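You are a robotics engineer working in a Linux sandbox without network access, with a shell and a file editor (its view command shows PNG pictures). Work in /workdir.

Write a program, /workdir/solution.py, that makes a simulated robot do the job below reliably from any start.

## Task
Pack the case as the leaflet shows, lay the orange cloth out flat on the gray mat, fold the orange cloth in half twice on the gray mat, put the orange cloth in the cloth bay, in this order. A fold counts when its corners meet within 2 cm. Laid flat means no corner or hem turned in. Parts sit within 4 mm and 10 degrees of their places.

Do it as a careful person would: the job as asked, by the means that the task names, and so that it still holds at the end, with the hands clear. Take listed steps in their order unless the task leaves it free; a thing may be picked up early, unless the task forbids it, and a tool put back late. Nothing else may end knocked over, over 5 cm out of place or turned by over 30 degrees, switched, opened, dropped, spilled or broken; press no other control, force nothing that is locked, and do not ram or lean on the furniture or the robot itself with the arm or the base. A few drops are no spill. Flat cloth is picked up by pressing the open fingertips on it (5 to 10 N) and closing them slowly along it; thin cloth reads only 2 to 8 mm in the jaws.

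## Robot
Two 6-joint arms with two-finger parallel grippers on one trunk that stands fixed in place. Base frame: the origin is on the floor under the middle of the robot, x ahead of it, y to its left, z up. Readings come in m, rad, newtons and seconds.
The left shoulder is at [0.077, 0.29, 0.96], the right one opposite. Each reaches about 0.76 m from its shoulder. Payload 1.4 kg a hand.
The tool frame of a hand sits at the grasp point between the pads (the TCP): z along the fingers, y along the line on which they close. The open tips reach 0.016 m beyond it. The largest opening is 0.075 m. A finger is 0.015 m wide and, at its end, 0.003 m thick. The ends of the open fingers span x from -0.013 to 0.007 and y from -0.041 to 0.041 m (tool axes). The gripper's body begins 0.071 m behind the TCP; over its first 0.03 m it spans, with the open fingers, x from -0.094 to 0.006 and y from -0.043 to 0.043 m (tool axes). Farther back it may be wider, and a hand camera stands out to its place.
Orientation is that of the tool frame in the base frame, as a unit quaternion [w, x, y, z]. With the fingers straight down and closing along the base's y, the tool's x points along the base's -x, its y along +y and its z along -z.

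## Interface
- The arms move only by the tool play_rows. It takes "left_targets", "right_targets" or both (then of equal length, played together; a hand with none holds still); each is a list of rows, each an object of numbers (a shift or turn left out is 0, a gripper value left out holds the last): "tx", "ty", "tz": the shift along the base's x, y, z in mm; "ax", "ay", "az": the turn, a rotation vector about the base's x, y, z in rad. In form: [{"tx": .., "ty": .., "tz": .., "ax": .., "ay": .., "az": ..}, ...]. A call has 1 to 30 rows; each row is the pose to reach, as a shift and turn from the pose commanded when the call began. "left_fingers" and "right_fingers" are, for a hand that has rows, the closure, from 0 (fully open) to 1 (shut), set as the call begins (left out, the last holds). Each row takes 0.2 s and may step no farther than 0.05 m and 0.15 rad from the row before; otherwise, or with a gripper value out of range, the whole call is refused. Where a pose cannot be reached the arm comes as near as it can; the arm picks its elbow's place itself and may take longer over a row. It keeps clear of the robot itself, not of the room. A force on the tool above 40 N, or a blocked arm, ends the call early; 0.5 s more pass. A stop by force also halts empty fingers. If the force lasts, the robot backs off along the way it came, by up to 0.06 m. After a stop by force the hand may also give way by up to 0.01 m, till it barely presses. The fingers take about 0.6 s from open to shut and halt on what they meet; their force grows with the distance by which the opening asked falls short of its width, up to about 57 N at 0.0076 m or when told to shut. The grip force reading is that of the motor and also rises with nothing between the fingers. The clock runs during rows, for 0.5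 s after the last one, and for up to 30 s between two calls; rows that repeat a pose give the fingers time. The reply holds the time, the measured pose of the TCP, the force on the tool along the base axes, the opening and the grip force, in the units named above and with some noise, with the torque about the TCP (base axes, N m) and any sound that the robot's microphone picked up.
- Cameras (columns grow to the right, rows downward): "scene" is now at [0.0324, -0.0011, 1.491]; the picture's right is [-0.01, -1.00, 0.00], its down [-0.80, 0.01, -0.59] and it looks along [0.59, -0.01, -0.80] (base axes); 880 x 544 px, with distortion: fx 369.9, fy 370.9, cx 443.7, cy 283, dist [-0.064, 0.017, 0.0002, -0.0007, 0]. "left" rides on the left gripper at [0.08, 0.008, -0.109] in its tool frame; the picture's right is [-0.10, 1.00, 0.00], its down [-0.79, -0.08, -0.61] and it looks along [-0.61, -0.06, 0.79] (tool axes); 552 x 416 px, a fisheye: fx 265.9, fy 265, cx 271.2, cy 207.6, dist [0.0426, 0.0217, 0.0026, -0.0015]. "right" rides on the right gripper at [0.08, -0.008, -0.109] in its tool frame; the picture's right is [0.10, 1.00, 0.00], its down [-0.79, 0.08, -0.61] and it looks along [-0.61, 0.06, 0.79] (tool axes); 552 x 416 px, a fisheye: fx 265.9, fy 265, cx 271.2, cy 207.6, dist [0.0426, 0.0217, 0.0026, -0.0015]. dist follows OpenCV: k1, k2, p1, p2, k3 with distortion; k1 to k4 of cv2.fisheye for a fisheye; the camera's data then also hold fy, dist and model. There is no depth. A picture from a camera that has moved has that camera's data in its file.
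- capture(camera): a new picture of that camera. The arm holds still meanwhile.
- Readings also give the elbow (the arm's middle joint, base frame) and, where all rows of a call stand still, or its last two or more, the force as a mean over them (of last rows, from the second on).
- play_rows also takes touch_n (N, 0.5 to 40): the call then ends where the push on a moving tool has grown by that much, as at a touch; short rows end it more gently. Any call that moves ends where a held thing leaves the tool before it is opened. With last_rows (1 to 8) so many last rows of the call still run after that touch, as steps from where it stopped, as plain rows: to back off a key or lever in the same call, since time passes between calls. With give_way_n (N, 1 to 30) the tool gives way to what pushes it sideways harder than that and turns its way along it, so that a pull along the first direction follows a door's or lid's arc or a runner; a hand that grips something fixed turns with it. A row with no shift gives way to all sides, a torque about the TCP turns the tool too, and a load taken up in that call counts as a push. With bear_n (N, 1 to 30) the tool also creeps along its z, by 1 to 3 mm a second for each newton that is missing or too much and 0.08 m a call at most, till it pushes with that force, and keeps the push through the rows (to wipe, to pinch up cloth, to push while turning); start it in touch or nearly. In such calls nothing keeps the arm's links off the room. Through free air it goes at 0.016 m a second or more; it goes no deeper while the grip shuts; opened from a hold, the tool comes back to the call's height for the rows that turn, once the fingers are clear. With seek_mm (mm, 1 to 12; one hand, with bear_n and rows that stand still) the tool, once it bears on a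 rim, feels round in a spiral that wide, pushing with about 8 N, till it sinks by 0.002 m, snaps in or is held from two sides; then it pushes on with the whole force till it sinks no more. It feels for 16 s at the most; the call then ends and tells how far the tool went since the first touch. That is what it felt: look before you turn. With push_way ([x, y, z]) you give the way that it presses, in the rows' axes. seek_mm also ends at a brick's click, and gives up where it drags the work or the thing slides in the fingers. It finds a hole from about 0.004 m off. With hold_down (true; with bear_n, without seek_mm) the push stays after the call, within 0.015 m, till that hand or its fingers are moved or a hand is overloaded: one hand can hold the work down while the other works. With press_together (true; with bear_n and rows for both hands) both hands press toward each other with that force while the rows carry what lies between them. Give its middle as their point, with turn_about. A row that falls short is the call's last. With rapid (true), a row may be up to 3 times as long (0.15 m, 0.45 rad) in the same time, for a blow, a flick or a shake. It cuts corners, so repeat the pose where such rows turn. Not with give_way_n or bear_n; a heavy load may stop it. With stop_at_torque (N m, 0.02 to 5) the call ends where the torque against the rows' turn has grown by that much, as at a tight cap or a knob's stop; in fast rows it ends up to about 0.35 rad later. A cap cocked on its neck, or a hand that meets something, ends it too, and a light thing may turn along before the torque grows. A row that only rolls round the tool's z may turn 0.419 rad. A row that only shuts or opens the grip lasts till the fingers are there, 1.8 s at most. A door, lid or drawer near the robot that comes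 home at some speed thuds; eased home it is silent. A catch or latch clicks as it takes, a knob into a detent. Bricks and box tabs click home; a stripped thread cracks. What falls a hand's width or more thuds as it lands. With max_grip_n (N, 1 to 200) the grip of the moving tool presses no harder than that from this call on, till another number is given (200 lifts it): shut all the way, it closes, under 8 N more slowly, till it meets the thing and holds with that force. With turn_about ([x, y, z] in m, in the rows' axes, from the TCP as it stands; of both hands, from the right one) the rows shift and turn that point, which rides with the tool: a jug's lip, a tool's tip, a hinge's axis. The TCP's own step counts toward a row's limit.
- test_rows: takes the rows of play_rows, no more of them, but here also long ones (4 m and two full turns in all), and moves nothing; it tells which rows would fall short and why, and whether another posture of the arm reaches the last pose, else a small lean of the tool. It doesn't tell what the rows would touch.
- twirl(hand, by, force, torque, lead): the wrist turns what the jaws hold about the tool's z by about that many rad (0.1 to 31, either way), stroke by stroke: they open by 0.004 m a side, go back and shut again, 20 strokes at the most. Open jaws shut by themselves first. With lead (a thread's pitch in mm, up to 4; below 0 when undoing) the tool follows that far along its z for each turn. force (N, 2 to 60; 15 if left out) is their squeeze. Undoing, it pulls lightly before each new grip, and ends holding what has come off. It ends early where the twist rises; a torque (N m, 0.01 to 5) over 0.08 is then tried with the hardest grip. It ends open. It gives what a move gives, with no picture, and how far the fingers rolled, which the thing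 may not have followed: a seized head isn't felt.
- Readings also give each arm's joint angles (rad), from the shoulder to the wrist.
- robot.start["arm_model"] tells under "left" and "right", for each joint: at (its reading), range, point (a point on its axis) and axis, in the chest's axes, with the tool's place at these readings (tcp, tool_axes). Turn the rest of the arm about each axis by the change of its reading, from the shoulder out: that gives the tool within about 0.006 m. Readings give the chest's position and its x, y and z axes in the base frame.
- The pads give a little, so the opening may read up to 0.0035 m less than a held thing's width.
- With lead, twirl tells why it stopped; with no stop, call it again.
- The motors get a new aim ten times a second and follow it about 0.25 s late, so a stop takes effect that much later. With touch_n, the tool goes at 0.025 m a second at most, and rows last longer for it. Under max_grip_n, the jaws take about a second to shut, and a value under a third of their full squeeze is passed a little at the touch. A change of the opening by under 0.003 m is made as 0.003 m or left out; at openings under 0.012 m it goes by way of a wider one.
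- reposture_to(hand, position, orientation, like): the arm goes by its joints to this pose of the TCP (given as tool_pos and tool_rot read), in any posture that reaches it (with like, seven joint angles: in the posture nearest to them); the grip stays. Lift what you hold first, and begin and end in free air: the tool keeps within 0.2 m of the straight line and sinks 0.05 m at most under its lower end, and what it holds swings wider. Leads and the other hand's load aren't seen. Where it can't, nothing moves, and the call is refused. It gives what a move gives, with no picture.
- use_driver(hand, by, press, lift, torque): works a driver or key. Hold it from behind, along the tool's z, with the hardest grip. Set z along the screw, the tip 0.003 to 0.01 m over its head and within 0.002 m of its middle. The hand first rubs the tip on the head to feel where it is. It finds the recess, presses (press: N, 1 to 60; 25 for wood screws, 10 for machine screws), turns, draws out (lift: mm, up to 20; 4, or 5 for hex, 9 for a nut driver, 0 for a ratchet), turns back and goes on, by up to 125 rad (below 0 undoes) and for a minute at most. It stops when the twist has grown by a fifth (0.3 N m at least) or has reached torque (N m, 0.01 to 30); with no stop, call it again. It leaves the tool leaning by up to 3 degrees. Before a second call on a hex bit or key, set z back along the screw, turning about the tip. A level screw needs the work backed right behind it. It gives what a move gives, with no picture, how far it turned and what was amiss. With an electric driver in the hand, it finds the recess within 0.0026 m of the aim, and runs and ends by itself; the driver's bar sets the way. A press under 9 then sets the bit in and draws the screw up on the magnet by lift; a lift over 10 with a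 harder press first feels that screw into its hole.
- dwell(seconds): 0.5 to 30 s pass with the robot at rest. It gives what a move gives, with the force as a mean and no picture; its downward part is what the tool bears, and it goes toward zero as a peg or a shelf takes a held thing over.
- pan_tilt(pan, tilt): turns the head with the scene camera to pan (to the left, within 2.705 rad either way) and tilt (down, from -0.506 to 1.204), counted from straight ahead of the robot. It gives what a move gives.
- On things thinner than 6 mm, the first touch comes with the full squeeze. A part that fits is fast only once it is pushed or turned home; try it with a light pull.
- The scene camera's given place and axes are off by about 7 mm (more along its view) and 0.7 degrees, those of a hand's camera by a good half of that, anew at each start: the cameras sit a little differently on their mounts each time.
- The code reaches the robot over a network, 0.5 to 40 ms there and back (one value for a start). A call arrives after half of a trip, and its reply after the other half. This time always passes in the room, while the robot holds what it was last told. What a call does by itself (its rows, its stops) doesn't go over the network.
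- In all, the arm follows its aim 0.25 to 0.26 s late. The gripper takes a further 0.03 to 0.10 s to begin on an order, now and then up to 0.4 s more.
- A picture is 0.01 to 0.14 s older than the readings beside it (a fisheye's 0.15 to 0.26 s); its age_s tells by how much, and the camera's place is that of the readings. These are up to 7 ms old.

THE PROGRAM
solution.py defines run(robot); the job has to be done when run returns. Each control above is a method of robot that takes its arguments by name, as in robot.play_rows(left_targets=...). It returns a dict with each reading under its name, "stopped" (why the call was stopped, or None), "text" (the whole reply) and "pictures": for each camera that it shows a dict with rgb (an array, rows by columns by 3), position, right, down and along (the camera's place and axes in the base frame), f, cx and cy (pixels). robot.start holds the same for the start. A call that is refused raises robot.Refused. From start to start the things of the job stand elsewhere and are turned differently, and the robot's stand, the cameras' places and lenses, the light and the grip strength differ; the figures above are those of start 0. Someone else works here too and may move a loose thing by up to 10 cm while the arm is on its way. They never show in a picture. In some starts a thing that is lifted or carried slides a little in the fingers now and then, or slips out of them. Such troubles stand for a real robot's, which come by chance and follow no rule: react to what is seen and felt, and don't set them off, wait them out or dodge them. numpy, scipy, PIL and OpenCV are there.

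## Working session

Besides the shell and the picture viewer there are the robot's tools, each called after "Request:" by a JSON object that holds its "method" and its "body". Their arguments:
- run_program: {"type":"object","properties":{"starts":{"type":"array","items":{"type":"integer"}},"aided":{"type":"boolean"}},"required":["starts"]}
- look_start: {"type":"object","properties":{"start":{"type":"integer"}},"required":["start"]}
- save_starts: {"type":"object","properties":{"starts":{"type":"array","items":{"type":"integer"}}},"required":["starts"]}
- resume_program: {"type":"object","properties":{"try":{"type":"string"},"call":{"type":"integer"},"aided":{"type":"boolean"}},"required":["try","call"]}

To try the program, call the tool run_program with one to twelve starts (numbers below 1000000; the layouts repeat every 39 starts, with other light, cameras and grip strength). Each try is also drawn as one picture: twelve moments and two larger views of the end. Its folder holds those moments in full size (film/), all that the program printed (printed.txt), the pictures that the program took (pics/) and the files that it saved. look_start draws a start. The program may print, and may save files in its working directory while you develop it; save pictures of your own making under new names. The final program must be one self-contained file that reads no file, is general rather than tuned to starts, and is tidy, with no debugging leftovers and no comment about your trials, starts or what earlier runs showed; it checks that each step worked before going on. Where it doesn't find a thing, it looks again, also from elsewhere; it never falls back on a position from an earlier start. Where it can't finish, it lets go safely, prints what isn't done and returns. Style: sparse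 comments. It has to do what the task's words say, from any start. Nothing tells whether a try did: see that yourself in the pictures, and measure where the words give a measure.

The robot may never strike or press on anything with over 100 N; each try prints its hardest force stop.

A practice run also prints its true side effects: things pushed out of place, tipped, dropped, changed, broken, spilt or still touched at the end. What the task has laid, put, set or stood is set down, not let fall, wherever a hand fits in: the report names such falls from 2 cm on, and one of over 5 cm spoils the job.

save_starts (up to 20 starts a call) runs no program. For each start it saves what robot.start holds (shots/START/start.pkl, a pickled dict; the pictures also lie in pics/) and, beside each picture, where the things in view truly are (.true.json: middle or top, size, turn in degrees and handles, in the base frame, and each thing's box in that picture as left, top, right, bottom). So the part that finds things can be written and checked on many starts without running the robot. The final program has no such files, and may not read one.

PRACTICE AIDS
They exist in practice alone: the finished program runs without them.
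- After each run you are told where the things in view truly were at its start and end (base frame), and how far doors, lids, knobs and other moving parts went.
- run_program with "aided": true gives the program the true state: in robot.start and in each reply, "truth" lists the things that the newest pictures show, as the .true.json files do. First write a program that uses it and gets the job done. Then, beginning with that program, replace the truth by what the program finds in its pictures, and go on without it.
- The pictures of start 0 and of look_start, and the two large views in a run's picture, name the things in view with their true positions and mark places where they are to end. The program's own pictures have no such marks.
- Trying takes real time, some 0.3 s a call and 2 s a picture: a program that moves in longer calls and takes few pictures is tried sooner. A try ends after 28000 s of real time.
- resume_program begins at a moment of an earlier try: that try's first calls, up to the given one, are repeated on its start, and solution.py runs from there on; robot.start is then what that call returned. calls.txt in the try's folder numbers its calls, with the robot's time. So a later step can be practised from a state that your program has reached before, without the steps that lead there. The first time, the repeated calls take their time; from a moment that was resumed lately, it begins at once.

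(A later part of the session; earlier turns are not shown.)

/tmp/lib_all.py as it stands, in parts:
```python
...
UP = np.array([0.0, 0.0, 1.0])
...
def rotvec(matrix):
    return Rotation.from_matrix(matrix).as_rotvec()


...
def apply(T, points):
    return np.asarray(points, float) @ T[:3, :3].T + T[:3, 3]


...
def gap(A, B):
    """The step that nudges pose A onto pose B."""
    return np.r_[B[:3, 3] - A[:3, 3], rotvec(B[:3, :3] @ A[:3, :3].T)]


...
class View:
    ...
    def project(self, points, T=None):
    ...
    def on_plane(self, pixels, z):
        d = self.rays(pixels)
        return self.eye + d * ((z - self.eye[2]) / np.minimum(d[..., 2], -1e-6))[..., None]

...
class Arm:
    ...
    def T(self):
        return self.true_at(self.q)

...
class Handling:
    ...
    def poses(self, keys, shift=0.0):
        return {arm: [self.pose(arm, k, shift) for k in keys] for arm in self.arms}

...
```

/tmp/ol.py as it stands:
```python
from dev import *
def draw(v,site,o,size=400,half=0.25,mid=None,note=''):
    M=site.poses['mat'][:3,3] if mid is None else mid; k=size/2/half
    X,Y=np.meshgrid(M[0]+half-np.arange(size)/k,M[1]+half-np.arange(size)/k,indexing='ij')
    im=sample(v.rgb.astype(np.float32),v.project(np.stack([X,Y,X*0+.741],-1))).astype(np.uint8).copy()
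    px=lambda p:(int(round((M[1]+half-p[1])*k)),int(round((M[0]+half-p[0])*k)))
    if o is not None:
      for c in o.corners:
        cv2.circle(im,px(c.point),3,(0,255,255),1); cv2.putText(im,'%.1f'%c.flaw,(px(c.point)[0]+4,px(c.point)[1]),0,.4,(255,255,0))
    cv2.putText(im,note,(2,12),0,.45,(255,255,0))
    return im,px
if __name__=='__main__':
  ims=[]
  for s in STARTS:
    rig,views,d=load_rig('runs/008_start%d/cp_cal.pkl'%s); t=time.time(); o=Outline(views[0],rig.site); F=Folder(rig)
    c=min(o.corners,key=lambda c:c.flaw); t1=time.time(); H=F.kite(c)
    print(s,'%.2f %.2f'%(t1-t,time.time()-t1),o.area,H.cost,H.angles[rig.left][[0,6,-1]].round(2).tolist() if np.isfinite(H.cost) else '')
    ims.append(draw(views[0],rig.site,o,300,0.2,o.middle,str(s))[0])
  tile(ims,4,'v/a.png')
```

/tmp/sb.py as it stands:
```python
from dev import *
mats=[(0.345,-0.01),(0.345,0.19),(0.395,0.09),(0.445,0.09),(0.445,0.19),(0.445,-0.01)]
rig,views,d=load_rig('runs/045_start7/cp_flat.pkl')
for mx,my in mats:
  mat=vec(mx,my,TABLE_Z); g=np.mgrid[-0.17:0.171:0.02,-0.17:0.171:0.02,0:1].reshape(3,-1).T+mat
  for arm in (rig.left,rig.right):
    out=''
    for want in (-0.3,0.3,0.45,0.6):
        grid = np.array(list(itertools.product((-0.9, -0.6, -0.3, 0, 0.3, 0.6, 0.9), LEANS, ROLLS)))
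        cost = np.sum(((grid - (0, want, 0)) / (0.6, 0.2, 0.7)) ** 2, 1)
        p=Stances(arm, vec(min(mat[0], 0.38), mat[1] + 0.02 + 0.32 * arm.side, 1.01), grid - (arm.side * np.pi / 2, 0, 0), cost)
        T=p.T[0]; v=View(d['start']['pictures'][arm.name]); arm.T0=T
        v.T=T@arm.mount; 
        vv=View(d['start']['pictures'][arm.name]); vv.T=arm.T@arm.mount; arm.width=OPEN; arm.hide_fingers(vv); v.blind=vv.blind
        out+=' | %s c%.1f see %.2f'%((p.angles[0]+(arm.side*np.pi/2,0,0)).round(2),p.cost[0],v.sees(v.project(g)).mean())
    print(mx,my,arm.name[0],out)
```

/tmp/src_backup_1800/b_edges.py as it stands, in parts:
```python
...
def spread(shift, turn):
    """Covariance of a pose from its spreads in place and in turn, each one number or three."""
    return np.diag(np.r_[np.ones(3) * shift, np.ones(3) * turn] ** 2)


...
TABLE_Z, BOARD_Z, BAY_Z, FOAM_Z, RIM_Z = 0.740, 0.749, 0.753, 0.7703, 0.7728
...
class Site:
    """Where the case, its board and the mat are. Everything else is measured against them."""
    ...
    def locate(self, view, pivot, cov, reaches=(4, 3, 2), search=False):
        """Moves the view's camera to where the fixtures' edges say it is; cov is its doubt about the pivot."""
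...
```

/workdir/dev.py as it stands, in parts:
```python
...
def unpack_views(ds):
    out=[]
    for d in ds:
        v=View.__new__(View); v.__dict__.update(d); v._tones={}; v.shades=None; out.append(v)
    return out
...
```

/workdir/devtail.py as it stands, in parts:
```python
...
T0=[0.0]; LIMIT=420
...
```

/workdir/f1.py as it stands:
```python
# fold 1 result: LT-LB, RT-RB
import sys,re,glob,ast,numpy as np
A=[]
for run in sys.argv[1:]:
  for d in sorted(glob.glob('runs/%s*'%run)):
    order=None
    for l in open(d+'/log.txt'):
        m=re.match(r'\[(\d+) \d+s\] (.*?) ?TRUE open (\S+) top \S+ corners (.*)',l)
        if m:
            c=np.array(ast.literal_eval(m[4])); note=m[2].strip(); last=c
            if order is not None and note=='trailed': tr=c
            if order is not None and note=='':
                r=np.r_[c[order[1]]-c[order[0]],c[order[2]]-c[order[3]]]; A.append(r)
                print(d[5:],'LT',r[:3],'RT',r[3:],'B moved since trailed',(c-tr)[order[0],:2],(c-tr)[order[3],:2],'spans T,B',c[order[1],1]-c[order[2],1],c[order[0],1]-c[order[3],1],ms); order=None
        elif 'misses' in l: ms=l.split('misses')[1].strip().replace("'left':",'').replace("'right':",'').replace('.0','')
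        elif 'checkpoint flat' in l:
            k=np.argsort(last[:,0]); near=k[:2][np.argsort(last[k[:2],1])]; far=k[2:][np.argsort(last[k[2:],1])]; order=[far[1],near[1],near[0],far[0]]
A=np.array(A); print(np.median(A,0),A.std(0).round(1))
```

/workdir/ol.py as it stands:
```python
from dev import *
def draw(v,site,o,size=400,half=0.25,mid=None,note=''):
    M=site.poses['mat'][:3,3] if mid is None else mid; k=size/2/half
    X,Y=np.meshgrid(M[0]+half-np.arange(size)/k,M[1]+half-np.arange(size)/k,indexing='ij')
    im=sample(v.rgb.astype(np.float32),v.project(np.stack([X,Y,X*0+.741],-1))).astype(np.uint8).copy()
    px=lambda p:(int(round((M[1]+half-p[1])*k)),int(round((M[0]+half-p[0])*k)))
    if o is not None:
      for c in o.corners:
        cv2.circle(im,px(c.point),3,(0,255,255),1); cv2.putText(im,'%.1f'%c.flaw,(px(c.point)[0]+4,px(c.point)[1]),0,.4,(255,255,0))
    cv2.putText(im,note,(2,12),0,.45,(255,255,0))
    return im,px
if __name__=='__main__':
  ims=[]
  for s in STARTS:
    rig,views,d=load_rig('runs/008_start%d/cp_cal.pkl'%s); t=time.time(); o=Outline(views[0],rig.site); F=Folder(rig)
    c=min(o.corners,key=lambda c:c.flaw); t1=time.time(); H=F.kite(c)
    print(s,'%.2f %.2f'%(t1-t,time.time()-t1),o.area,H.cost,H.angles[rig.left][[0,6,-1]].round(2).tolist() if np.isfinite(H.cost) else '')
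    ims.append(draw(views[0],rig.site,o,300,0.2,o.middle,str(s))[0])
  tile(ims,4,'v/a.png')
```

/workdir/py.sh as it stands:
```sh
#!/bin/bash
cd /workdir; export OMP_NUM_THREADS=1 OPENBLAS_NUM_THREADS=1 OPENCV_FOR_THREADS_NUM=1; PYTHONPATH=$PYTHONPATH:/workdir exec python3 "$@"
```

```bash
cd /workdir; sed -i 's/arm.width=OPEN;/vv.opening=OPEN;/' /tmp/sb.py; ./py.sh /tmp/sb.py
```

```text
0.345 -0.01 l  | [ 0.   -0.3  -0.25] c0.1 see 0.22 | [ 0.    0.3  -0.25] c0.2 see 0.86 | [ 0.    0.45 -0.25] c0.3 see 0.93 | [ 0.3   0.6  -0.25] c0.4 see 1.00
0.345 -0.01 r  | [ 0.   -0.3   0.25] c0.1 see 0.25 | [0.   0.3  0.25] c0.1 see 0.85 | [0.   0.45 0.25] c0.1 see 0.93 | [0.   0.6  0.25] c0.2 see 1.00
0.345 0.19 l  | [ 0.3  -0.3  -0.25] c0.4 see 0.17 | [ 0.3   0.3  -0.25] c0.7 see 0.82 | [ 0.3   0.45 -0.5 ] c1.0 see 0.88 | [ 0.6   0.6  -0.25] c1.3 see 1.00
0.345 0.19 r  | [ 0.3  -0.3   0.25] c0.5 see 0.28 | [0.  0.3 0. ] c0.1 see 0.91 | [0.   0.45 0.  ] c0.0 see 0.97 | [0.  0.6 0. ] c0.0 see 1.00
0.395 0.09 l  | [ 0.   -0.3  -0.25] c0.1 see 0.22 | [ 0.3   0.3  -0.25] c0.4 see 0.81 | [ 0.3   0.45 -0.25] c0.5 see 0.94 | [ 0.3   0.6  -0.25] c0.6 see 1.00
0.395 0.09 r  | [ 0.   -0.3   0.25] c0.2 see 0.25 | [0.   0.3  0.25] c0.1 see 0.87 | [0.   0.45 0.25] c0.1 see 0.93 | [0.   0.6  0.25] c0.1 see 1.00
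0.445 0.09 l  | [ 0.   -0.3  -0.25] c0.1 see 0.23 | [ 0.3   0.3  -0.25] c0.4 see 0.83 | [ 0.3   0.45 -0.25] c0.5 see 0.94 | [ 0.3   0.6  -0.25] c0.6 see 1.00
0.445 0.09 r  | [ 0.   -0.3   0.25] c0.2 see 0.26 | [0.   0.3  0.25] c0.1 see 0.91 | [0.   0.45 0.25] c0.1 see 0.95 | [0.   0.6  0.25] c0.1 see 1.00
0.445 0.19 l  | [ 0.  -0.3  0. ] c0.3 see 0.20 | [ 0.3   0.3  -0.25] c0.7 see 0.83 | [ 0.3   0.45 -0.5 ] c0.8 see 0.88 | [ 0.3  0.6 -0.5] c0.9 see 0.99
0.445 0.19 r  | [ 0.3  -0.3   0.25] c0.5 see 0.33 | [0.   0.3  0.25] c0.1 see 0.91 | [0.   0.45 0.  ] c0.0 see 0.96 | [0.  0.6 0. ] c0.0 see 1.00
0.445 -0.01 l  | [ 0.   -0.3  -0.25] c0.1 see 0.23 | [ 0.    0.3  -0.25] c0.2 see 0.92 | [ 0.    0.45 -0.25] c0.2 see 0.98 | [ 0.    0.6  -0.25] c0.4 see 1.00
0.445 -0.01 r  | [ 0.   -0.3   0.25] c0.1 see 0.26 | [0.   0.3  0.25] c0.1 see 0.91 | [0.   0.45 0.25] c0.1 see 0.95 | [0.   0.6  0.25] c0.2 see 1.00
```

```bash
cd /workdir; python3 f1.py 045; for s in 11 25 35; do echo == $s; grep -A14 -m1 "checkpoint flat" runs/045_start$s/log.txt | grep -E "TRUE|misses|shut|area|BAD" | cut -c1-170; done
```

```text
045_start0 LT [2 5 2] RT [3 1 4] B moved since trailed [-17  -2] [-16   1] spans T,B 259 255 { [-3, -3],  [-3, -4]}
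045_start1 LT [7 6 1] RT [-1  3  0] B moved since trailed [-23  -1] [-16  -2] spans T,B 262 259 { [-10, 3],  [-7, 2]}
045_start11 LT [21 -5  1] RT [ -8 -24   2] B moved since trailed [-34   4] [-15   2] spans T,B 259 240 { [-13, 10],  [25, 6]}
045_start14 LT [ 4  6 -3] RT [-1  8  1] B moved since trailed [-18  -2] [-17  -1] spans T,B 251 253 { [-0, -9],  [-13, -7]}
045_start14 LT [ 5 -2  1] RT [ 6 -1  0] B moved since trailed [-20   2] [-20   5] spans T,B 253 254 { [-11, 0],  [-9, 1]}
045_start19 LT [13  4  0] RT [-9 -2  0] B moved since trailed [-27  -1] [-8  7] spans T,B 261 255 { [-11, 7],  [-8, 3]}
045_start25 LT [1 1 1] RT [-8 12  8] B moved since trailed [-3 -1] [ 2 -2] spans T,B 254 265 { [-16, -5],  [-26, -11]}
045_start33 LT [14  2  0] RT [-14   2   0] B moved since trailed [-26   0] [7 1] spans T,B 259 259 { [-13, 9],  [-7, 9]}
045_start4 LT [13  7 -2] RT [-5  8  0] B moved since trailed [-19   0] [-15  -1] spans T,B 258 259 { [6, 17],  [-13, 14]}
045_start7 LT [11  1  1] RT [-1  1  0] B moved since trailed [-22   1] [-15   1] spans T,B 263 263 { [-9, 8],  [-8, 4]}
[ 9.   3.   1.  -3.   1.5  0. ] [6.  3.7 1.5 5.8 9.3 2.5]
== 11
[55 89s]   shut left 0.0020 16.5000
[55 89s]   shut right 0.0021 9.6000
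[56 89s] shut TRUE open 0.9200 top 0.7520 corners [[153, 184, 2], [146, -79, 3], [-92, -88, 0], [-89, 175, 0]]
[61 96s] trailed TRUE open 0.5900 top 0.8550 corners [[-55, 185, 1], [-9, -53, 1], [89, -82, 94], [90, 170, 94]]
[61 96s]    misses {'left': [-13.0, 10.0], 'right': [25.0, 6.0]}
== 25
[152 252s]   shut left 0.0016 59.4000
[152 252s]   shut right 0.0016 58.7000
[153 252s] shut TRUE open 0.8800 top 0.7580 corners [[-107, 96, 7], [122, 66, 1], [90, -199, 2], [-124, -158, 6]]
[158 259s] trailed TRUE open 0.6000 top 0.8590 corners [[30, 90, 105], [-116, 86, 12], [-125, -178, 1], [30, -160, 113]]
[158 259s]    misses {'left': [-16.0, -5.0], 'right': [-26.0, -11.0]}
== 35
```

```bash
cd /workdir; for s in 11 25 35; do echo == $s; grep -E " area|DO |BRUSH|BAD|checkpoint|SETB" runs/045_start$s/log.txt | cut -c1-170 | head -22; done; NOC=1 ./py.sh osheet.py v/a.png 6 300 045_start11:47,61,63,70 045_start25:144,158,160,167 045_start4:$(grep -E "\] ( |arrived |top )TRUE" runs/045_start4/log.txt | tail -5 | sed 's/^\[\([0-9]*\) .*/\1/' | tr '\n' ',' | sed 's/,$//') 045_start1:$(grep -E "\] ( |arrived |top )TRUE" runs/045_start1/log.txt | tail -6 | sed 's/^\[\([0-9]*\) .*/\1/' | tr '\n' ',' | sed 's/,$//') 2>&1 | tail -2;  grep -E "TRUE" runs/045_start11/log.txt | cut -c1-30 | head -12 | tr '\n' ' '; grep -E "TRUE" runs/045_start25/log.txt | cut -c1-25 | head -22 | tr '\n' ' '
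```

```text
== 11
[6 15s] area 0.312 2(48,0 a80 f1.0) x(57,201 a95 f1.3) 0(0,228 a45 f4.9) 3(-98,140 a94 f0.7) [204 202  63 131]
[8 15s] DO lay 3.9686 
[36 60s] area 0.876 2(-132,-75 a86 f0.4) 1(111,-56 a94 f0.5) 0(113,199 a82 f0.6) 3(-126,184 a87 f0.5) [245 256 240 259]
[47 79s] area 0.949 2(-102,-87 a82 f0.6) 1(153,-78 a93 f0.3) 0(156,187 a85 f0.5) 3(-101,173 a86 f0.8) [256 265 258 260]
[47 79s] checkpoint flat call 47
[69 109s] area 0.508 2(-35,-71 a118 f2.9) x(68,-65 a102 f0.8) x(44,201 a92 f0.3) 0(-90,187 a89 f0.2) [104 268 135 264]
[69 109s] BADFOLD 1
[71 109s] DO lay 5.5028 
[94 143s] area 0.435 2(-126,-87 a92 f0.3) x(-39,-73 a126 f2.1) x(11,18 a114 f1.6) x(-5,82 a155 f4.0) x(-29,182 a89 f0.3) 0(-126,185 a87 f0.8) 
[96 143s] DO lay 4.3499 
[119 176s] area 0.535 x(71,-69 a163 f10.0) 2(97,-91 a116 f3.8) x(174,-82 a90 f0.9) x(145,181 a104 f0.9) 0(11,181 a92 f0.2) 
[121 176s] DO lay 6.4834 
[144 211s] area 0.538 x(39,-44 a126 f2.0) 2(134,-86 a130 f4.2) x(175,-83 a106 f1.2) x(179,178 a101 f1.4) 0(77,216 a88 f0.8) 
[146 211s] DO lay 5.4482 
[169 245s] area 0.881 x(-140,-80 a99 f0.7) 2(81,-114 a85 f0.9) 3(102,149 a103 f1.0) 0(-129,183 a88 f0.6) [224 264 234 264]
[180 266s] area 0.949 x(-73,-75 a128 f2.2) 2(150,-103 a85 f1.1) 3(162,164 a102 f1.2) 0(-86,187 a82 f1.0) [225 267 250 263]
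[182 266s] DO lay 10.2138 
[205 302s] area 0.871 x(-29,-73 a124 f1.9) 2(171,-82 a76 f1.1) 3(174,175 a105 f1.2) 0(-61,191 a85 f0.7) [201 258 236 266]
[205 302s] BRUSH [-0.0549 -0.0754] 0.0223 0.0000
[215 324s] area 0.929 x(-42,-88 a121 f1.6) 2(175,-90 a82 f0.6) 3(167,166 a103 f1.2) 0(-80,178 a85 f0.6) [218 256 248 269]
[218 331s] DO lay 9.2767 OVER
[241 367s] area 0.613 x(-4,-82 a94 f0.5) x(130,-74 a120 f1.9) 0(136,191 a93 f0.5) x(-13,187 a94 f0.6) [135 266 150 270]
== 25
[6 15s] area 0.278 x(59,-27 a86 f1.6) x(101,18 a94 f0.6) x(86,161 a145 f4.2) x(80,207 a94 f0.9) x(25,217 a98 f1.4) x(13,192 a139 f5.1) x(-63,65 a90 f0.5) [154 235  55 175
[8 15s] DO lay 3.7687 
[34 57s] area 0.609 x(-203,-145 a98 f0.9) x(-173,-150 a145 f5.3) x(-2,-134 a86 f0.4) x(-70,114 a97 f0.6) x(-198,82 a132 f3.2) x(-215,60 a142 f3.1) [200 258 154 206]
[36 57s] DO lay 8.4310 
[61 102s] area 0.621 x(-210,-187 a81 f1.4) x(-33,-184 a88 f0.4) x(-41,77 a95 f0.4) x(-191,74 a98 f1.0) [177 262 150 262]
[63 102s] DO lay 5.8529 
[86 144s] area 0.829 3(-64,-178 a95 f1.2) x(142,-175 a77 f1.1) 1(133,86 a101 f1.3) 0(-88,84 a91 f0.2) [207 262 222 264]
[88 144s] DO lay 7.2068 
[111 179s] area 0.898 3(-194,-176 a110 f1.7) x(27,-216 a97 f0.8) x(50,44 a94 f0.6) x(-175,75 a112 f1.6) [225 262 227 252]
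[122 199s] area 0.943 3(-148,-149 a102 f0.9) x(90,-185 a87 f0.4) x(116,80 a91 f0.4) x(-131,102 a100 f0.9) [241 267 249 252]
[133 218s] area 0.961 x(-148,-163 a100 f0.9) x(109,-184 a84 f0.7) x(116,82 a90 f0.3) x(-129,95 a101 f0.8) [258 267 246 259]
[144 235s] area 0.962 x(-146,-161 a98 f0.7) x(106,-185 a87 f0.4) x(123,78 a93 f0.4) x(-128,97 a95 f0.8) [254 265 252 260]
[144 235s] checkpoint flat call 144
[166 276s] area 0.472 2(-131,-180 a110 f1.2) x(-17,-183 a88 f0.3) x(-7,87 a82 f0.7) 1(-128,83 a103 f1.1) [113 271 120 264]
[166 276s] BADFOLD 1
[168 276s] DO lay 7.3955 
[191 312s] area 0.450 2(-184,-174 a116 f2.0) x(-97,-188 a91 f0.2) x(-62,81 a88 f0.4) 1(-184,88 a86 f1.4) [ 88 271 121 262]
[193 312s] DO lay 5.9110 
[216 347s] area 0.566 2(23,-188 a104 f1.0) x(132,-180 a109 f1.1) x(130,88 a105 f1.0) x(-17,70 a92 f0.5) 
[218 347s] DO lay 4.3575 
[241 382s] area 0.885 x(-178,-167 a123 f2.1) 3(30,-185 a128 f2.4) x(61,66 a91 f0.4) 1(-168,81 a105 f1.5) [209 253 229 249]
[243 382s] DO lay 5.9749 
== 35
[6 14s] area 0.269 2(19,7 a65 f2.7) x(0,39 a151 f4.2) x(14,200 a85 f1.2) x(-42,221 a65 f2.8) x(-53,188 a175 f28.0) 3(-119,117 a101 f0.8) [177 192  61 129]
[8 14s] DO lay 5.9679 
[36 63s] area 0.661 x(-4,-180 a114 f1.5) x(147,-165 a75 f3.9) x(161,76 a86 f0.5) 1(-66,15 a101 f0.7) [152 243 236 206]
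[38 63s] DO lay 4.5565 
[62 98s] area 0.826 x(-161,-164 a135 f2.6) x(-127,-199 a131 f2.3) x(53,-192 a112 f1.5) x(68,-142 a161 f5.3) 2(59,66 a92 f0.5) 1(-181,47 a81 f0.9) [181 259 241 252]
[64 98s] DO lay 3.8607 
[87 133s] area 0.797 x(-47,-148 a151 f5.1) x(169,-114 a140 f3.2) 2(150,84 a75 f2.2) 1(-74,68 a85 f0.6) 
[87 133s] BRUSH [-0.0413 -0.1869] 0.0207 0.0000
[97 153s] area 0.871 x(-39,-216 a130 f2.2) x(130,-205 a151 f4.7) x(154,-181 a144 f4.4) 2(145,53 a87 f0.8) 1(-95,43 a85 f0.6) [197 235 241 266]
[97 153s] BRUSH [ 0.1593 -0.2055] 0.0190 inf
[100 160s] DO lay 6.1090 OVER
[123 194s] area 0.499 x(-52,-192 a138 f3.0) x(-31,-208 a128 f2.2) x(54,-194 a94 f0.4) x(52,76 a94 f0.6) x(-10,81 a114 f4.3) 2(-102,47 a89 f0.2) [106 271 157 245]
[125 194s] DO lay 5.6710 
[148 229s] area 0.512 x(-150,-192 a143 f4.1) x(-126,-197 a120 f1.8) 1(18,33 a85 f2.1) x(4,50 a106 f4.0) 2(-169,86 a81 f1.1) x(-189,-148 a136 f2.5) [ 79 273 195 235]
[150 229s] DO drag 8.0139 
[161 257s] area 0.324 x(-202,-214 a77 f0.8) 1(-62,-180 a89 f1.4) x(-61,-155 a124 f5.7) 2(-108,10 a83 f1.0) x(-205,-34 a113 f1.2) [144 196 105 180]
[164 264s] DO lay 4.1010 
[189 302s] area 0.664 x(-78,-98 a125 f2.0) x(155,-172 a112 f3.0) 1(175,-152 a147 f5.2) 2(186,34 a83 f1.7) x(-62,31 a138 f2.8) [245 208 248 131]
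[191 302s] DO lay 7.2745 
[215 344s] area 0.845 x(-168,-186 a128 f2.1) 1(63,46 a99 f0.8) 2(-171,82 a85 f0.7) 
[215 344s] BRUSH [-0.1851 -0.1839] 0.0153 11.3374
[225 369s] area 0.920 x(-191,-200 a124 f2.7) x(35,-198 a115 f1.9) 1(54,45 a98 f0.8) 2(-192,66 a90 f0.4) [227 243 247 267]
                    ~^^^
KeyError: 63
[6 15s]  TRUE open 0.3100 top  [17 29s] shut TRUE open 0.3000 [36 60s]  TRUE open 0.8800 top [47 79s]  TRUE open 0.9500 top [56 89s] shut TRUE open 0.9200 [61 96s] trailed TRUE open 0.5 [69 109s]  TRUE open 0.5000 to [80 121s] shut TRUE open 0.480 [94 143s]  TRUE open 0.4300 to [105 155s] shut TRUE open 0.40 [119 176s]  TRUE open 0.5300 t [130 189s] shut TRUE open 0.49 [6 15s]  TRUE open 0.2700 [17 27s] shut TRUE open 0 [34 57s]  TRUE open 0.630 [45 73s] shut TRUE open 0 [61 102s]  TRUE open 0.62 [72 118s] shut TRUE open  [86 144s]  TRUE open 0.81 [97 156s] shut TRUE open  [111 179s]  TRUE open 0.8 [122 199s]  TRUE open 0.9 [133 218s]  TRUE open 0.9 [144 235s]  TRUE open 0.9 [153 252s] shut TRUE open [158 259s] trailed TRUE o [166 276s]  TRUE open 0.4 [177 288s] shut TRUE open [191 312s]  TRUE open 0.4 [202 324s] shut TRUE open [216 347s]  TRUE open 0.5 [227 360s] shut TRUE open [241 382s]  TRUE open 0.8 [252 399s] shut TRUE open 
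```

```bash
cd /workdir; NOC=1 ./py.sh osheet.py v/a.png 6 300 045_start11:36,47,56,61,69,94,119,144,169,180,205,241 045_start25:34,61,86,111,144,153,158,166,191,216,241,252 045_start35:36,62,87,97,123,148 2>&1 | tail -2
```

```text
(no output)
```

View /workdir/v/a.png

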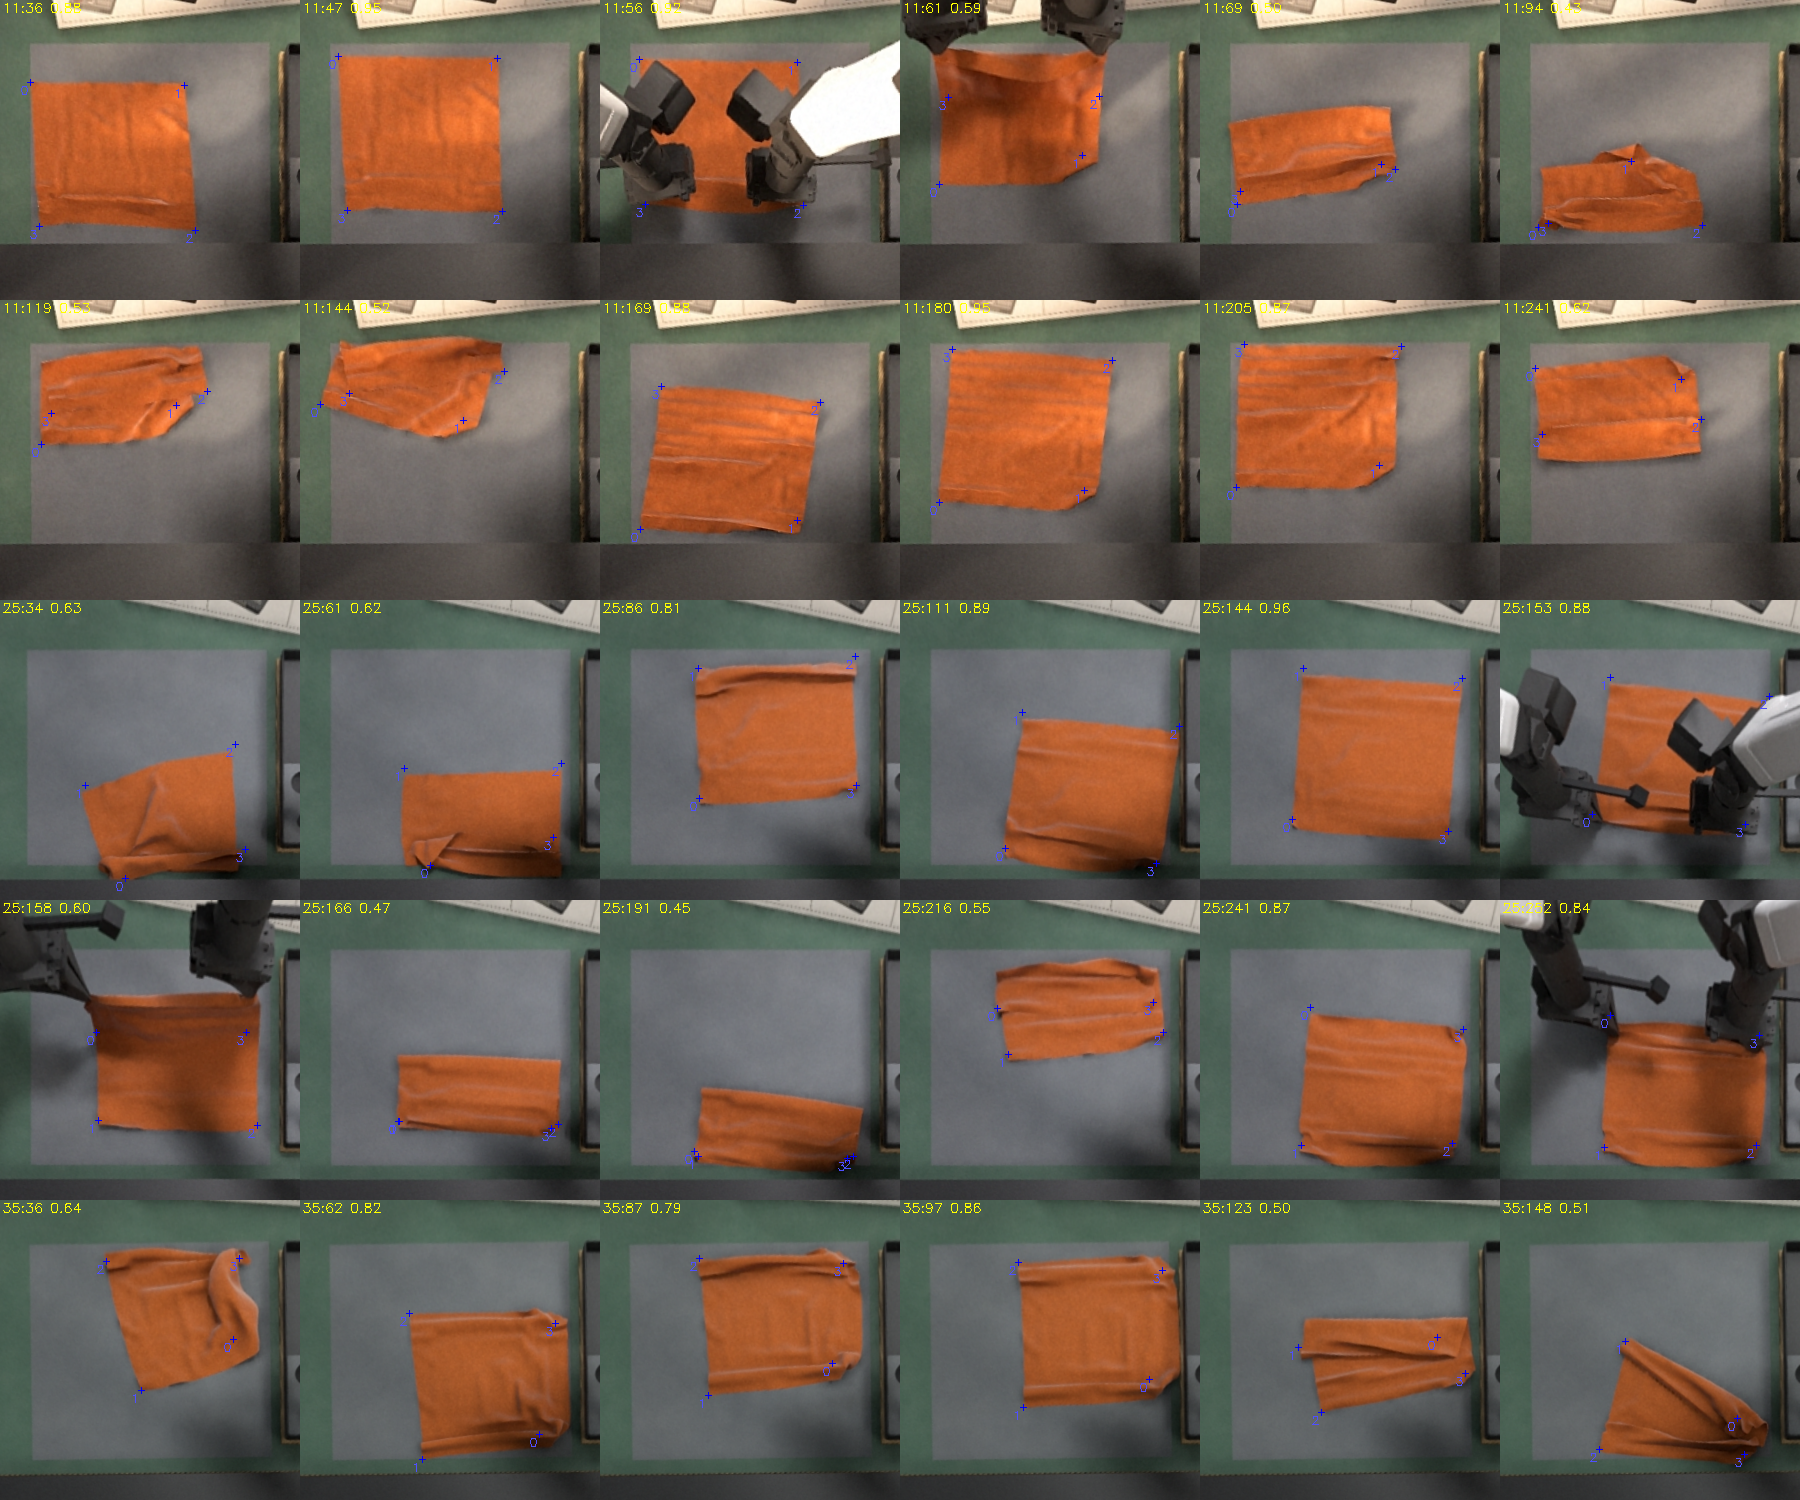

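```bash
cd /workdir; f(){ grep -A60 -m1 "checkpoint f1" runs/045_start$1/log.txt | grep -E "\] (shut |top |arrived | )TRUE" | sed 's/^\[\([0-9]*\) .*\] \([a-z]*\).*/\1 \2/' | awk '{a[NR]=$1; if($2==""&&!e)e=NR} END{print a[1]","a[2]","a[3]","a[e]}'; }; b(){ grep -m1 "checkpoint f1" runs/045_start$1/log.txt | sed 's/^\[\([0-9]*\) .*/\1/'; }; a=""; for s in 1 4 14 7; do a="$a 045_start$s:$(b $s),$(f $s)"; done; echo $a; NOC=1 HALF=0.17 ./py.sh osheet.py v/a.png 5 340 $a 2>&1 | tail -2
cat > /tmp/r25.py <<'E'
from dev import *
for s in (25,35,11):
    V=pickle.load(open('runs/045_start%d/views.pkl'%s,'rb')); site=Site.__new__(Site); site.__dict__.update(V.pop('site'))
    print(s,{k:(T[:3,3].round(4),rotvec(T[:3,:3]).round(4)) for k,T in site.poses.items()})
    n=[k for k in V if not V[k]['fisheye']]
    for k in n[:2]+n[-1:]:
        v=unpack_views([V[k]])[0]; f=gap(v.told,v.T); fit=site.locate(v,apply(site.poses["case"], TABLE_Z * UP), spread(0.003, 0.004)); print(k,f,fit.good,gap(v.told,v.T), {a:b for a,b in fit.__dict__.items() if np.ndim(b)==0})
E
./py.sh /tmp/r25.py; sed -n '/^class Site/,$p' src/b_edges.py
```

```text
045_start1:130,142,145,147,159 045_start4:123,135,138,140,150 045_start14:91,103,106,108,118 045_start7:106,118,121,123,133
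25 {'case': (array([ 0.413 , -0.2139,  0.    ]), array([0.    , 0.    , 0.0013])), 'board': (array([ 0.4143, -0.2926,  0.    ]), array([ 0.    ,  0.    , -0.0013])), 'mat': (array([0.4132, 0.1078, 0.    ]), array([0.   , 0.   , 0.001]))}
6 [ 0.0003  0.0178 -0.0039 -0.0216  0.     -0.0011] False [ 0.0003  0.0178 -0.0039 -0.0216  0.     -0.0011] {'matched': 109.7923269867897, 'expected': 496, 'share': 0.2213554979572373, 'good': False}
17 [ 0.0003  0.0178 -0.0039 -0.0216  0.     -0.0011] False [ 0.0003  0.0178 -0.0039 -0.0216  0.     -0.0011] {'matched': 86.12126648426056, 'expected': 496, 'share': 0.1736315856537511, 'good': False}
302 [-0.0018  0.0108 -0.0056 -0.0206 -0.0037 -0.0012] False [-0.0018  0.0108 -0.0056 -0.0206 -0.0037 -0.0012] {'matched': 92.44922119379044, 'expected': 496, 'share': 0.18638955885844846, 'good': False}
35 {'case': (array([ 0.3942, -0.2101,  0.    ]), array([0.    , 0.    , 0.0143])), 'board': (array([ 0.3961, -0.2885,  0.    ]), array([0.    , 0.    , 0.0126])), 'mat': (array([0.3901, 0.1117, 0.    ]), array([0.    , 0.    , 0.0144]))}
6 [ 0.0075  0.0106 -0.015  -0.0058 -0.0022 -0.0003] True [ 0.0076  0.0107 -0.015  -0.0059 -0.0021 -0.0005] {'matched': 353.185630440712, 'expected': 496, 'share': 0.712067803307887, 'good': True}
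17 [ 0.0077  0.0115 -0.0152 -0.0066 -0.0023 -0.0011] True [ 0.0076  0.0117 -0.0152 -0.0067 -0.0023 -0.0011] {'matched': 234.40143048763275, 'expected': 496, 'share': 0.472583529208937, 'good': True}
287 [ 0.0069  0.011  -0.0153 -0.006  -0.0033 -0.0009] True [ 0.0071  0.0111 -0.0153 -0.0061 -0.0031 -0.0009] {'matched': 205.8978487253189, 'expected': 496, 'share': 0.4151166304945946, 'good': True}
11 {'case': (array([ 0.3507, -0.3354,  0.    ]), array([0.    , 0.    , 0.0052])), 'board': (array([ 0.3518, -0.4141,  0.    ]), array([0.    , 0.    , 0.0016])), 'mat': (array([ 0.3494, -0.0136,  0.    ]), array([0.    , 0.    , 0.0062]))}
6 [ 0.0068 -0.0023  0.005   0.0051  0.0093 -0.0022] True [ 0.0065 -0.0023  0.0049  0.0051  0.0089 -0.0022] {'matched': 348.3092931509018, 'expected': 495, 'share': 0.7036551376785894, 'good': True}
17 [ 0.008  -0.0028  0.0053  0.0058  0.0105 -0.0029] True [ 0.0084 -0.0029  0.0055  0.006   0.011  -0.0029] {'matched': 193.03967022895813, 'expected': 495, 'share': 0.389979131775673, 'good': True}
299 [ 0.0065 -0.0034  0.005   0.006   0.0091 -0.0015] True [ 0.0066 -0.0035  0.005   0.0061  0.0093 -0.0013] {'matched': 139.386912047863, 'expected': 495, 'share': 0.28158972130881416, 'good': True}
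class Site:
    """Where the case, its board and the mat are. Everything else is measured against them."""

    def __init__(self, view):
        self.poses = {name: find_flat(view, edges) for name, edges in FIXTURES.items()}
        for reaches in ((6, 4, 3), (3, 2), (2,)):
            shares = self.adjust([view], reaches)
        self.found = min(shares.values()) > 0.2

    def adjust(self, views, reaches=(3, 2), doubt=spread(0.012, 0.015)):
        """Fits the fixtures' places and the views' poses to one another; returns how well each fixture shows."""
        pivot = pose(apply(self.poses["case"], TABLE_Z * UP))
        size, cov, flat = 3 * len(self.poses), spread(0.01, 0.03), np.eye(6)[:, [0, 1, 5]]
        H = np.diag(np.r_[np.tile([1e4, 1e4, 1e3], len(self.poses)), np.tile(1 / np.diag(doubt), len(views))])
        g, shares = np.zeros(len(H)), dict.fromkeys(self.poses, 0.0)
        for (b, name), (v, view) in itertools.product(enumerate(self.poses), enumerate(views)):
            edges = placed(self.own_edges(name, view), inverse(pivot) @ self.poses[name])
            fit = Fit([view], lambda T, _: placed(edges, T), pivot, cov, reaches)
            if fit.matched > 12:
                A = np.zeros((6, len(H)))
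                A[:, 3 * b:3 * b + 3], A[:, size + 6 * v:size + 6 * v + 6] = flat, -np.eye(6)
                H += A.T @ fit.information @ A
                g += A.T @ np.linalg.solve(fit.cov, gap(pivot, fit.T))
                shares[name] = max(shares[name], fit.share)
        steps = np.linalg.solve(H, g)
        for b, name in enumerate(self.poses):
            self.poses[name] = nudged(pivot, flat @ steps[3 * b:3 * b + 3]) @ inverse(pivot) @ self.poses[name]
        for view, step in zip(views, steps[size:].reshape(-1, 6)):
            view.T = nudged(pivot, step) @ inverse(pivot) @ view.T
        return shares

    def own_edges(self, name, view):
        edges = FIXTURES[name]
        if name == "case":
            return edges
        points = apply(self.poses[name], edges[:, :3])
        sight = points + (view.eye - points) * ((RIM_Z - points[:, 2]) / (view.eye[2] - points[:, 2]))[:, None]
        return edges[~self.within("case", points, CASE_HALF + 0.006) & ~self.within("case", sight, CASE_HALF + 0.003)]

    def within(self, name, points, half):
        return (np.abs(apply(inverse(self.poses[name]), points)[..., :2]) < half).all(-1)

    def on_table(self, points, margin=0.0):
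        own = apply(inverse(self.poses["mat"]), points)[..., :2]
        return (np.abs(own - TABLE) < TABLE_HALF - margin).all(-1)

    def locate(self, view, pivot, cov, reaches=(4, 3, 2), search=False):
        """Moves the view's camera to where the fixtures' edges say it is; cov is its doubt about the pivot."""
        T = pose(pivot)
        edges = np.vstack([placed(self.own_edges(name, view), inverse(T) @ P) for name, P in self.poses.items()])

        def edges_of(moved, _):
            return placed(edges, moved)

        fit = Fit([view], edges_of, search_pose([view], edges_of, T, cov) if search else T, cov, reaches, T)
        fit.good = fit.matched > 30 and fit.share > 0.25
        if fit.good:
            view.T = T @ inverse(fit.T) @ view.T
        return fit

    def floor(self, points):
        """Height of what lies under these points."""
        z = np.where(self.within("board", points, BOARD_HALF), BOARD_Z, TABLE_Z)
        z = np.where(self.within("case", points, CASE_HALF), RIM_Z, z)
        own = apply(inverse(self.poses["case"]), points)[..., :2]
        z = np.where((np.abs(own - FOAM) < FOAM_HALF).all(-1), FOAM_Z, z)
        return np.where((np.abs(own - BAY) < BAY_HALF).all(-1), BAY_Z, z)
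```

View /workdir/v/a.png

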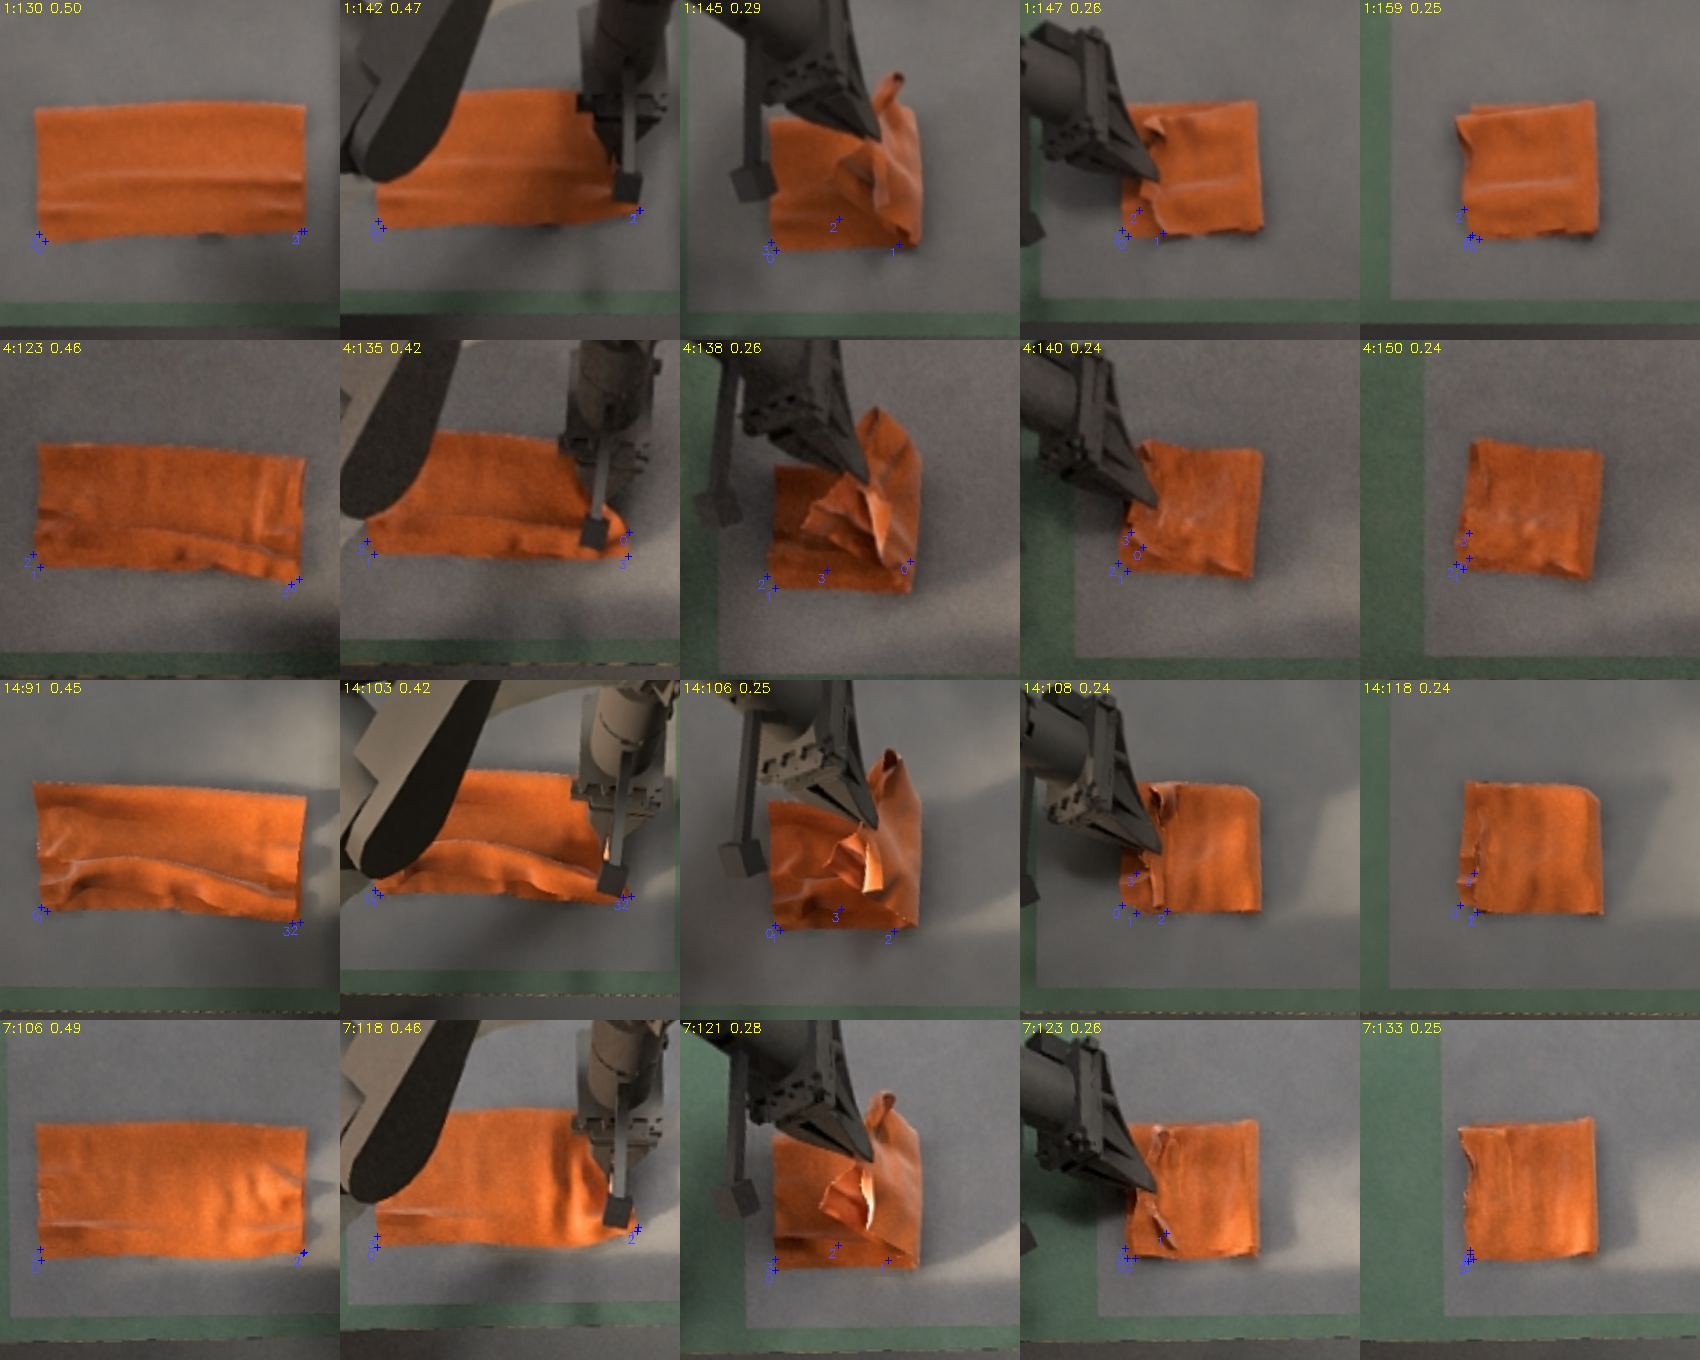

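```bash
cd /workdir; sed -n '/^def search_pose/,/^def from_above/p' src/b_edges.py; cat > /tmp/r26.py <<'E'
from dev import *
for d in sorted(glob.glob('runs/04[345]_*')):
    V=pickle.load(open(d+'/views.pkl','rb')); site=Site.__new__(Site); site.__dict__.update(V.pop('site'))
    n=[k for k in V if not V[k]['fisheye']]; out=''; piv=apply(site.poses["case"], TABLE_Z * UP); mat=site.poses['mat'][:3,3]+TABLE_Z*UP
    n=[k for k in n if abs(V[k]['told'][:3,2]-V[n[-3]]['told'][:3,2]).max()<0.02]
    for k in n[:1]+n[-3:-2]:
        v=unpack_views([V[k]])[0]; px=v.project(mat); T0=v.T.copy(); a=site.locate(v,piv,spread(0.003, 0.004)); v.T=T0; t=time.process_time(); b=site.locate(v,piv,spread(0.008, 0.012),search=True); t=time.process_time()-t
        out+=' | %d %.2f -> %.2f  %s %.1fs'%(k,a.share,b.share,((v.on_plane(px,TABLE_Z)-mat)[:2]*1000).round(1),t)
    print(d[5:],out)
E
./py.sh /tmp/r26.py
```

```text
def search_pose(views, edges_of, T, cov, draws=2500):
    """A rough pose of a body: random trials from cov, narrowed down round by round."""
    rng = np.random.default_rng(0)
    start, spread, prior = T, cov, np.linalg.inv(cov)
    for blur in (3.0, 2.0, 1.5):
        steps = rng.standard_normal((draws, 6)) @ np.linalg.cholesky(spread).T
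        steps[0] = 0
        away = steps + gap(start, T)
        score = -0.3 * np.sum(away @ prior * away, 1)
        for view in views:
            edges, pixels, normal = shown(view, edges_of(T, view))
            pick = np.linspace(0, len(edges) - 1, min(len(edges), 130)).astype(int)
            edges, pixels, normal = edges[pick], pixels[pick], normal[pick]
            if len(edges):
                moved = pixels + np.tensordot(steps, pixel_rates(view, edges[:, :3], T[:3, 3]), (1, 2))
                across, down = slopes(view.tones(blur))
                slope = sample(across, moved) * normal[:, :1] + sample(down, moved) * normal[:, 1:]
                score += (np.tanh(contrast(slope, edges[:, 9:12]) * blur / 0.1) * view.sees(moved, 0)).sum(1)
        best = steps[np.argsort(-score)[:25]]
        T = nudged(T, best[0])
        spread = 0.5 * np.cov(best.T) + 0.02 * spread
        draws = max(draws // 2, 500)
    return T


class Fit:
    """The pose of a body, fitted to its edges in some views, near a prior pose with covariance cov."""

    def __init__(self, views, edges_of, T, cov, reaches=(5, 3, 2), prior=None, trust=1.0):
        prior, stiffness = T if prior is None else prior, np.linalg.inv(cov)
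        self.information, self.matched, self.expected = np.zeros((6, 6)), 0.0, 0
        for reach in reaches:
            pairs = []
            for view in views:
                edges, pixels, normal = shown(view, edges_of(T, view))
                if len(edges):
                    pairs.append((view, apply(inverse(T), edges[:, :3]), normal,
                                  *snap(view, edges, pixels, normal, reach)))
            for _ in range(3 if pairs else 0):
                rows, misses, weights = [], [], []
                for view, own, normal, found, sure in pairs:
                    points = apply(T, own)
                    rows.append(np.einsum("nk,nkj->nj", normal, pixel_rates(view, points, T[:3, 3])))
                    misses.append(np.sum((found - view.project(points)) * normal, 1))
                    weights.append(sure)
                J, miss, sure = np.vstack(rows), np.concatenate(misses), np.concatenate(weights)
                weight = trust * sure / (1 + (miss / (0.4 * reach)) ** 2) ** 2 / (0.25 * reach) ** 2
                self.information = J.T @ (J * weight[:, None])
                T = nudged(T, np.linalg.solve(self.information + stiffness,
                                              J.T @ (weight * miss) + stiffness @ gap(T, prior)))
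                self.matched, self.expected = float(np.sum(sure * (np.abs(miss) < 0.8))), len(miss)
        self.T, self.share = T, self.matched / max(self.expected, 1)
        self.cov = np.linalg.inv(self.information + stiffness)


def spread(shift, turn):
    """Covariance of a pose from its spreads in place and in turn, each one number or three."""
    return np.diag(np.r_[np.ones(3) * shift, np.ones(3) * turn] ** 2)


def from_above(view, image, z, xs, ys):
043_start1  | 405 0.56 -> 0.54  [0.1 0. ] 0.3s | 528 0.57 -> 0.57  [0.  0.1] 0.3s
043_start10  | 258 0.57 -> 0.57  [0.  0.1] 0.2s | 383 0.60 -> 0.60  [-0.  0.] 0.3s
043_start12  | 292 0.60 -> 0.59  [0. 0.] 0.2s | 442 0.61 -> 0.60  [ 0. -0.] 0.2s
043_start13  | 245 0.51 -> 0.53  [-0. -0.] 0.2s | 474 0.54 -> 0.54  [-0.   0.1] 0.2s
043_start2  | 245 0.48 -> 0.49  [0. 0.] 0.2s | 522 0.31 -> 0.32  [-0.5 -0.5] 0.2s
043_start3  | 245 0.57 -> 0.55  [0.  0.1] 0.2s | 559 0.56 -> 0.57  [ 0. -0.] 0.2s
043_start5  | 301 0.57 -> 0.57  [ 0. -0.] 0.2s | 523 0.59 -> 0.58  [ 0. -0.] 0.2sTraceback (most recent call last):
  File "/tmp/r26.py", line 5, in <module>
    n=[k for k in n if abs(V[k]['told'][:3,2]-V[n[-3]]['told'][:3,2]).max()<0.02]
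                                                ~^^^^
IndexError: list index out of range
```

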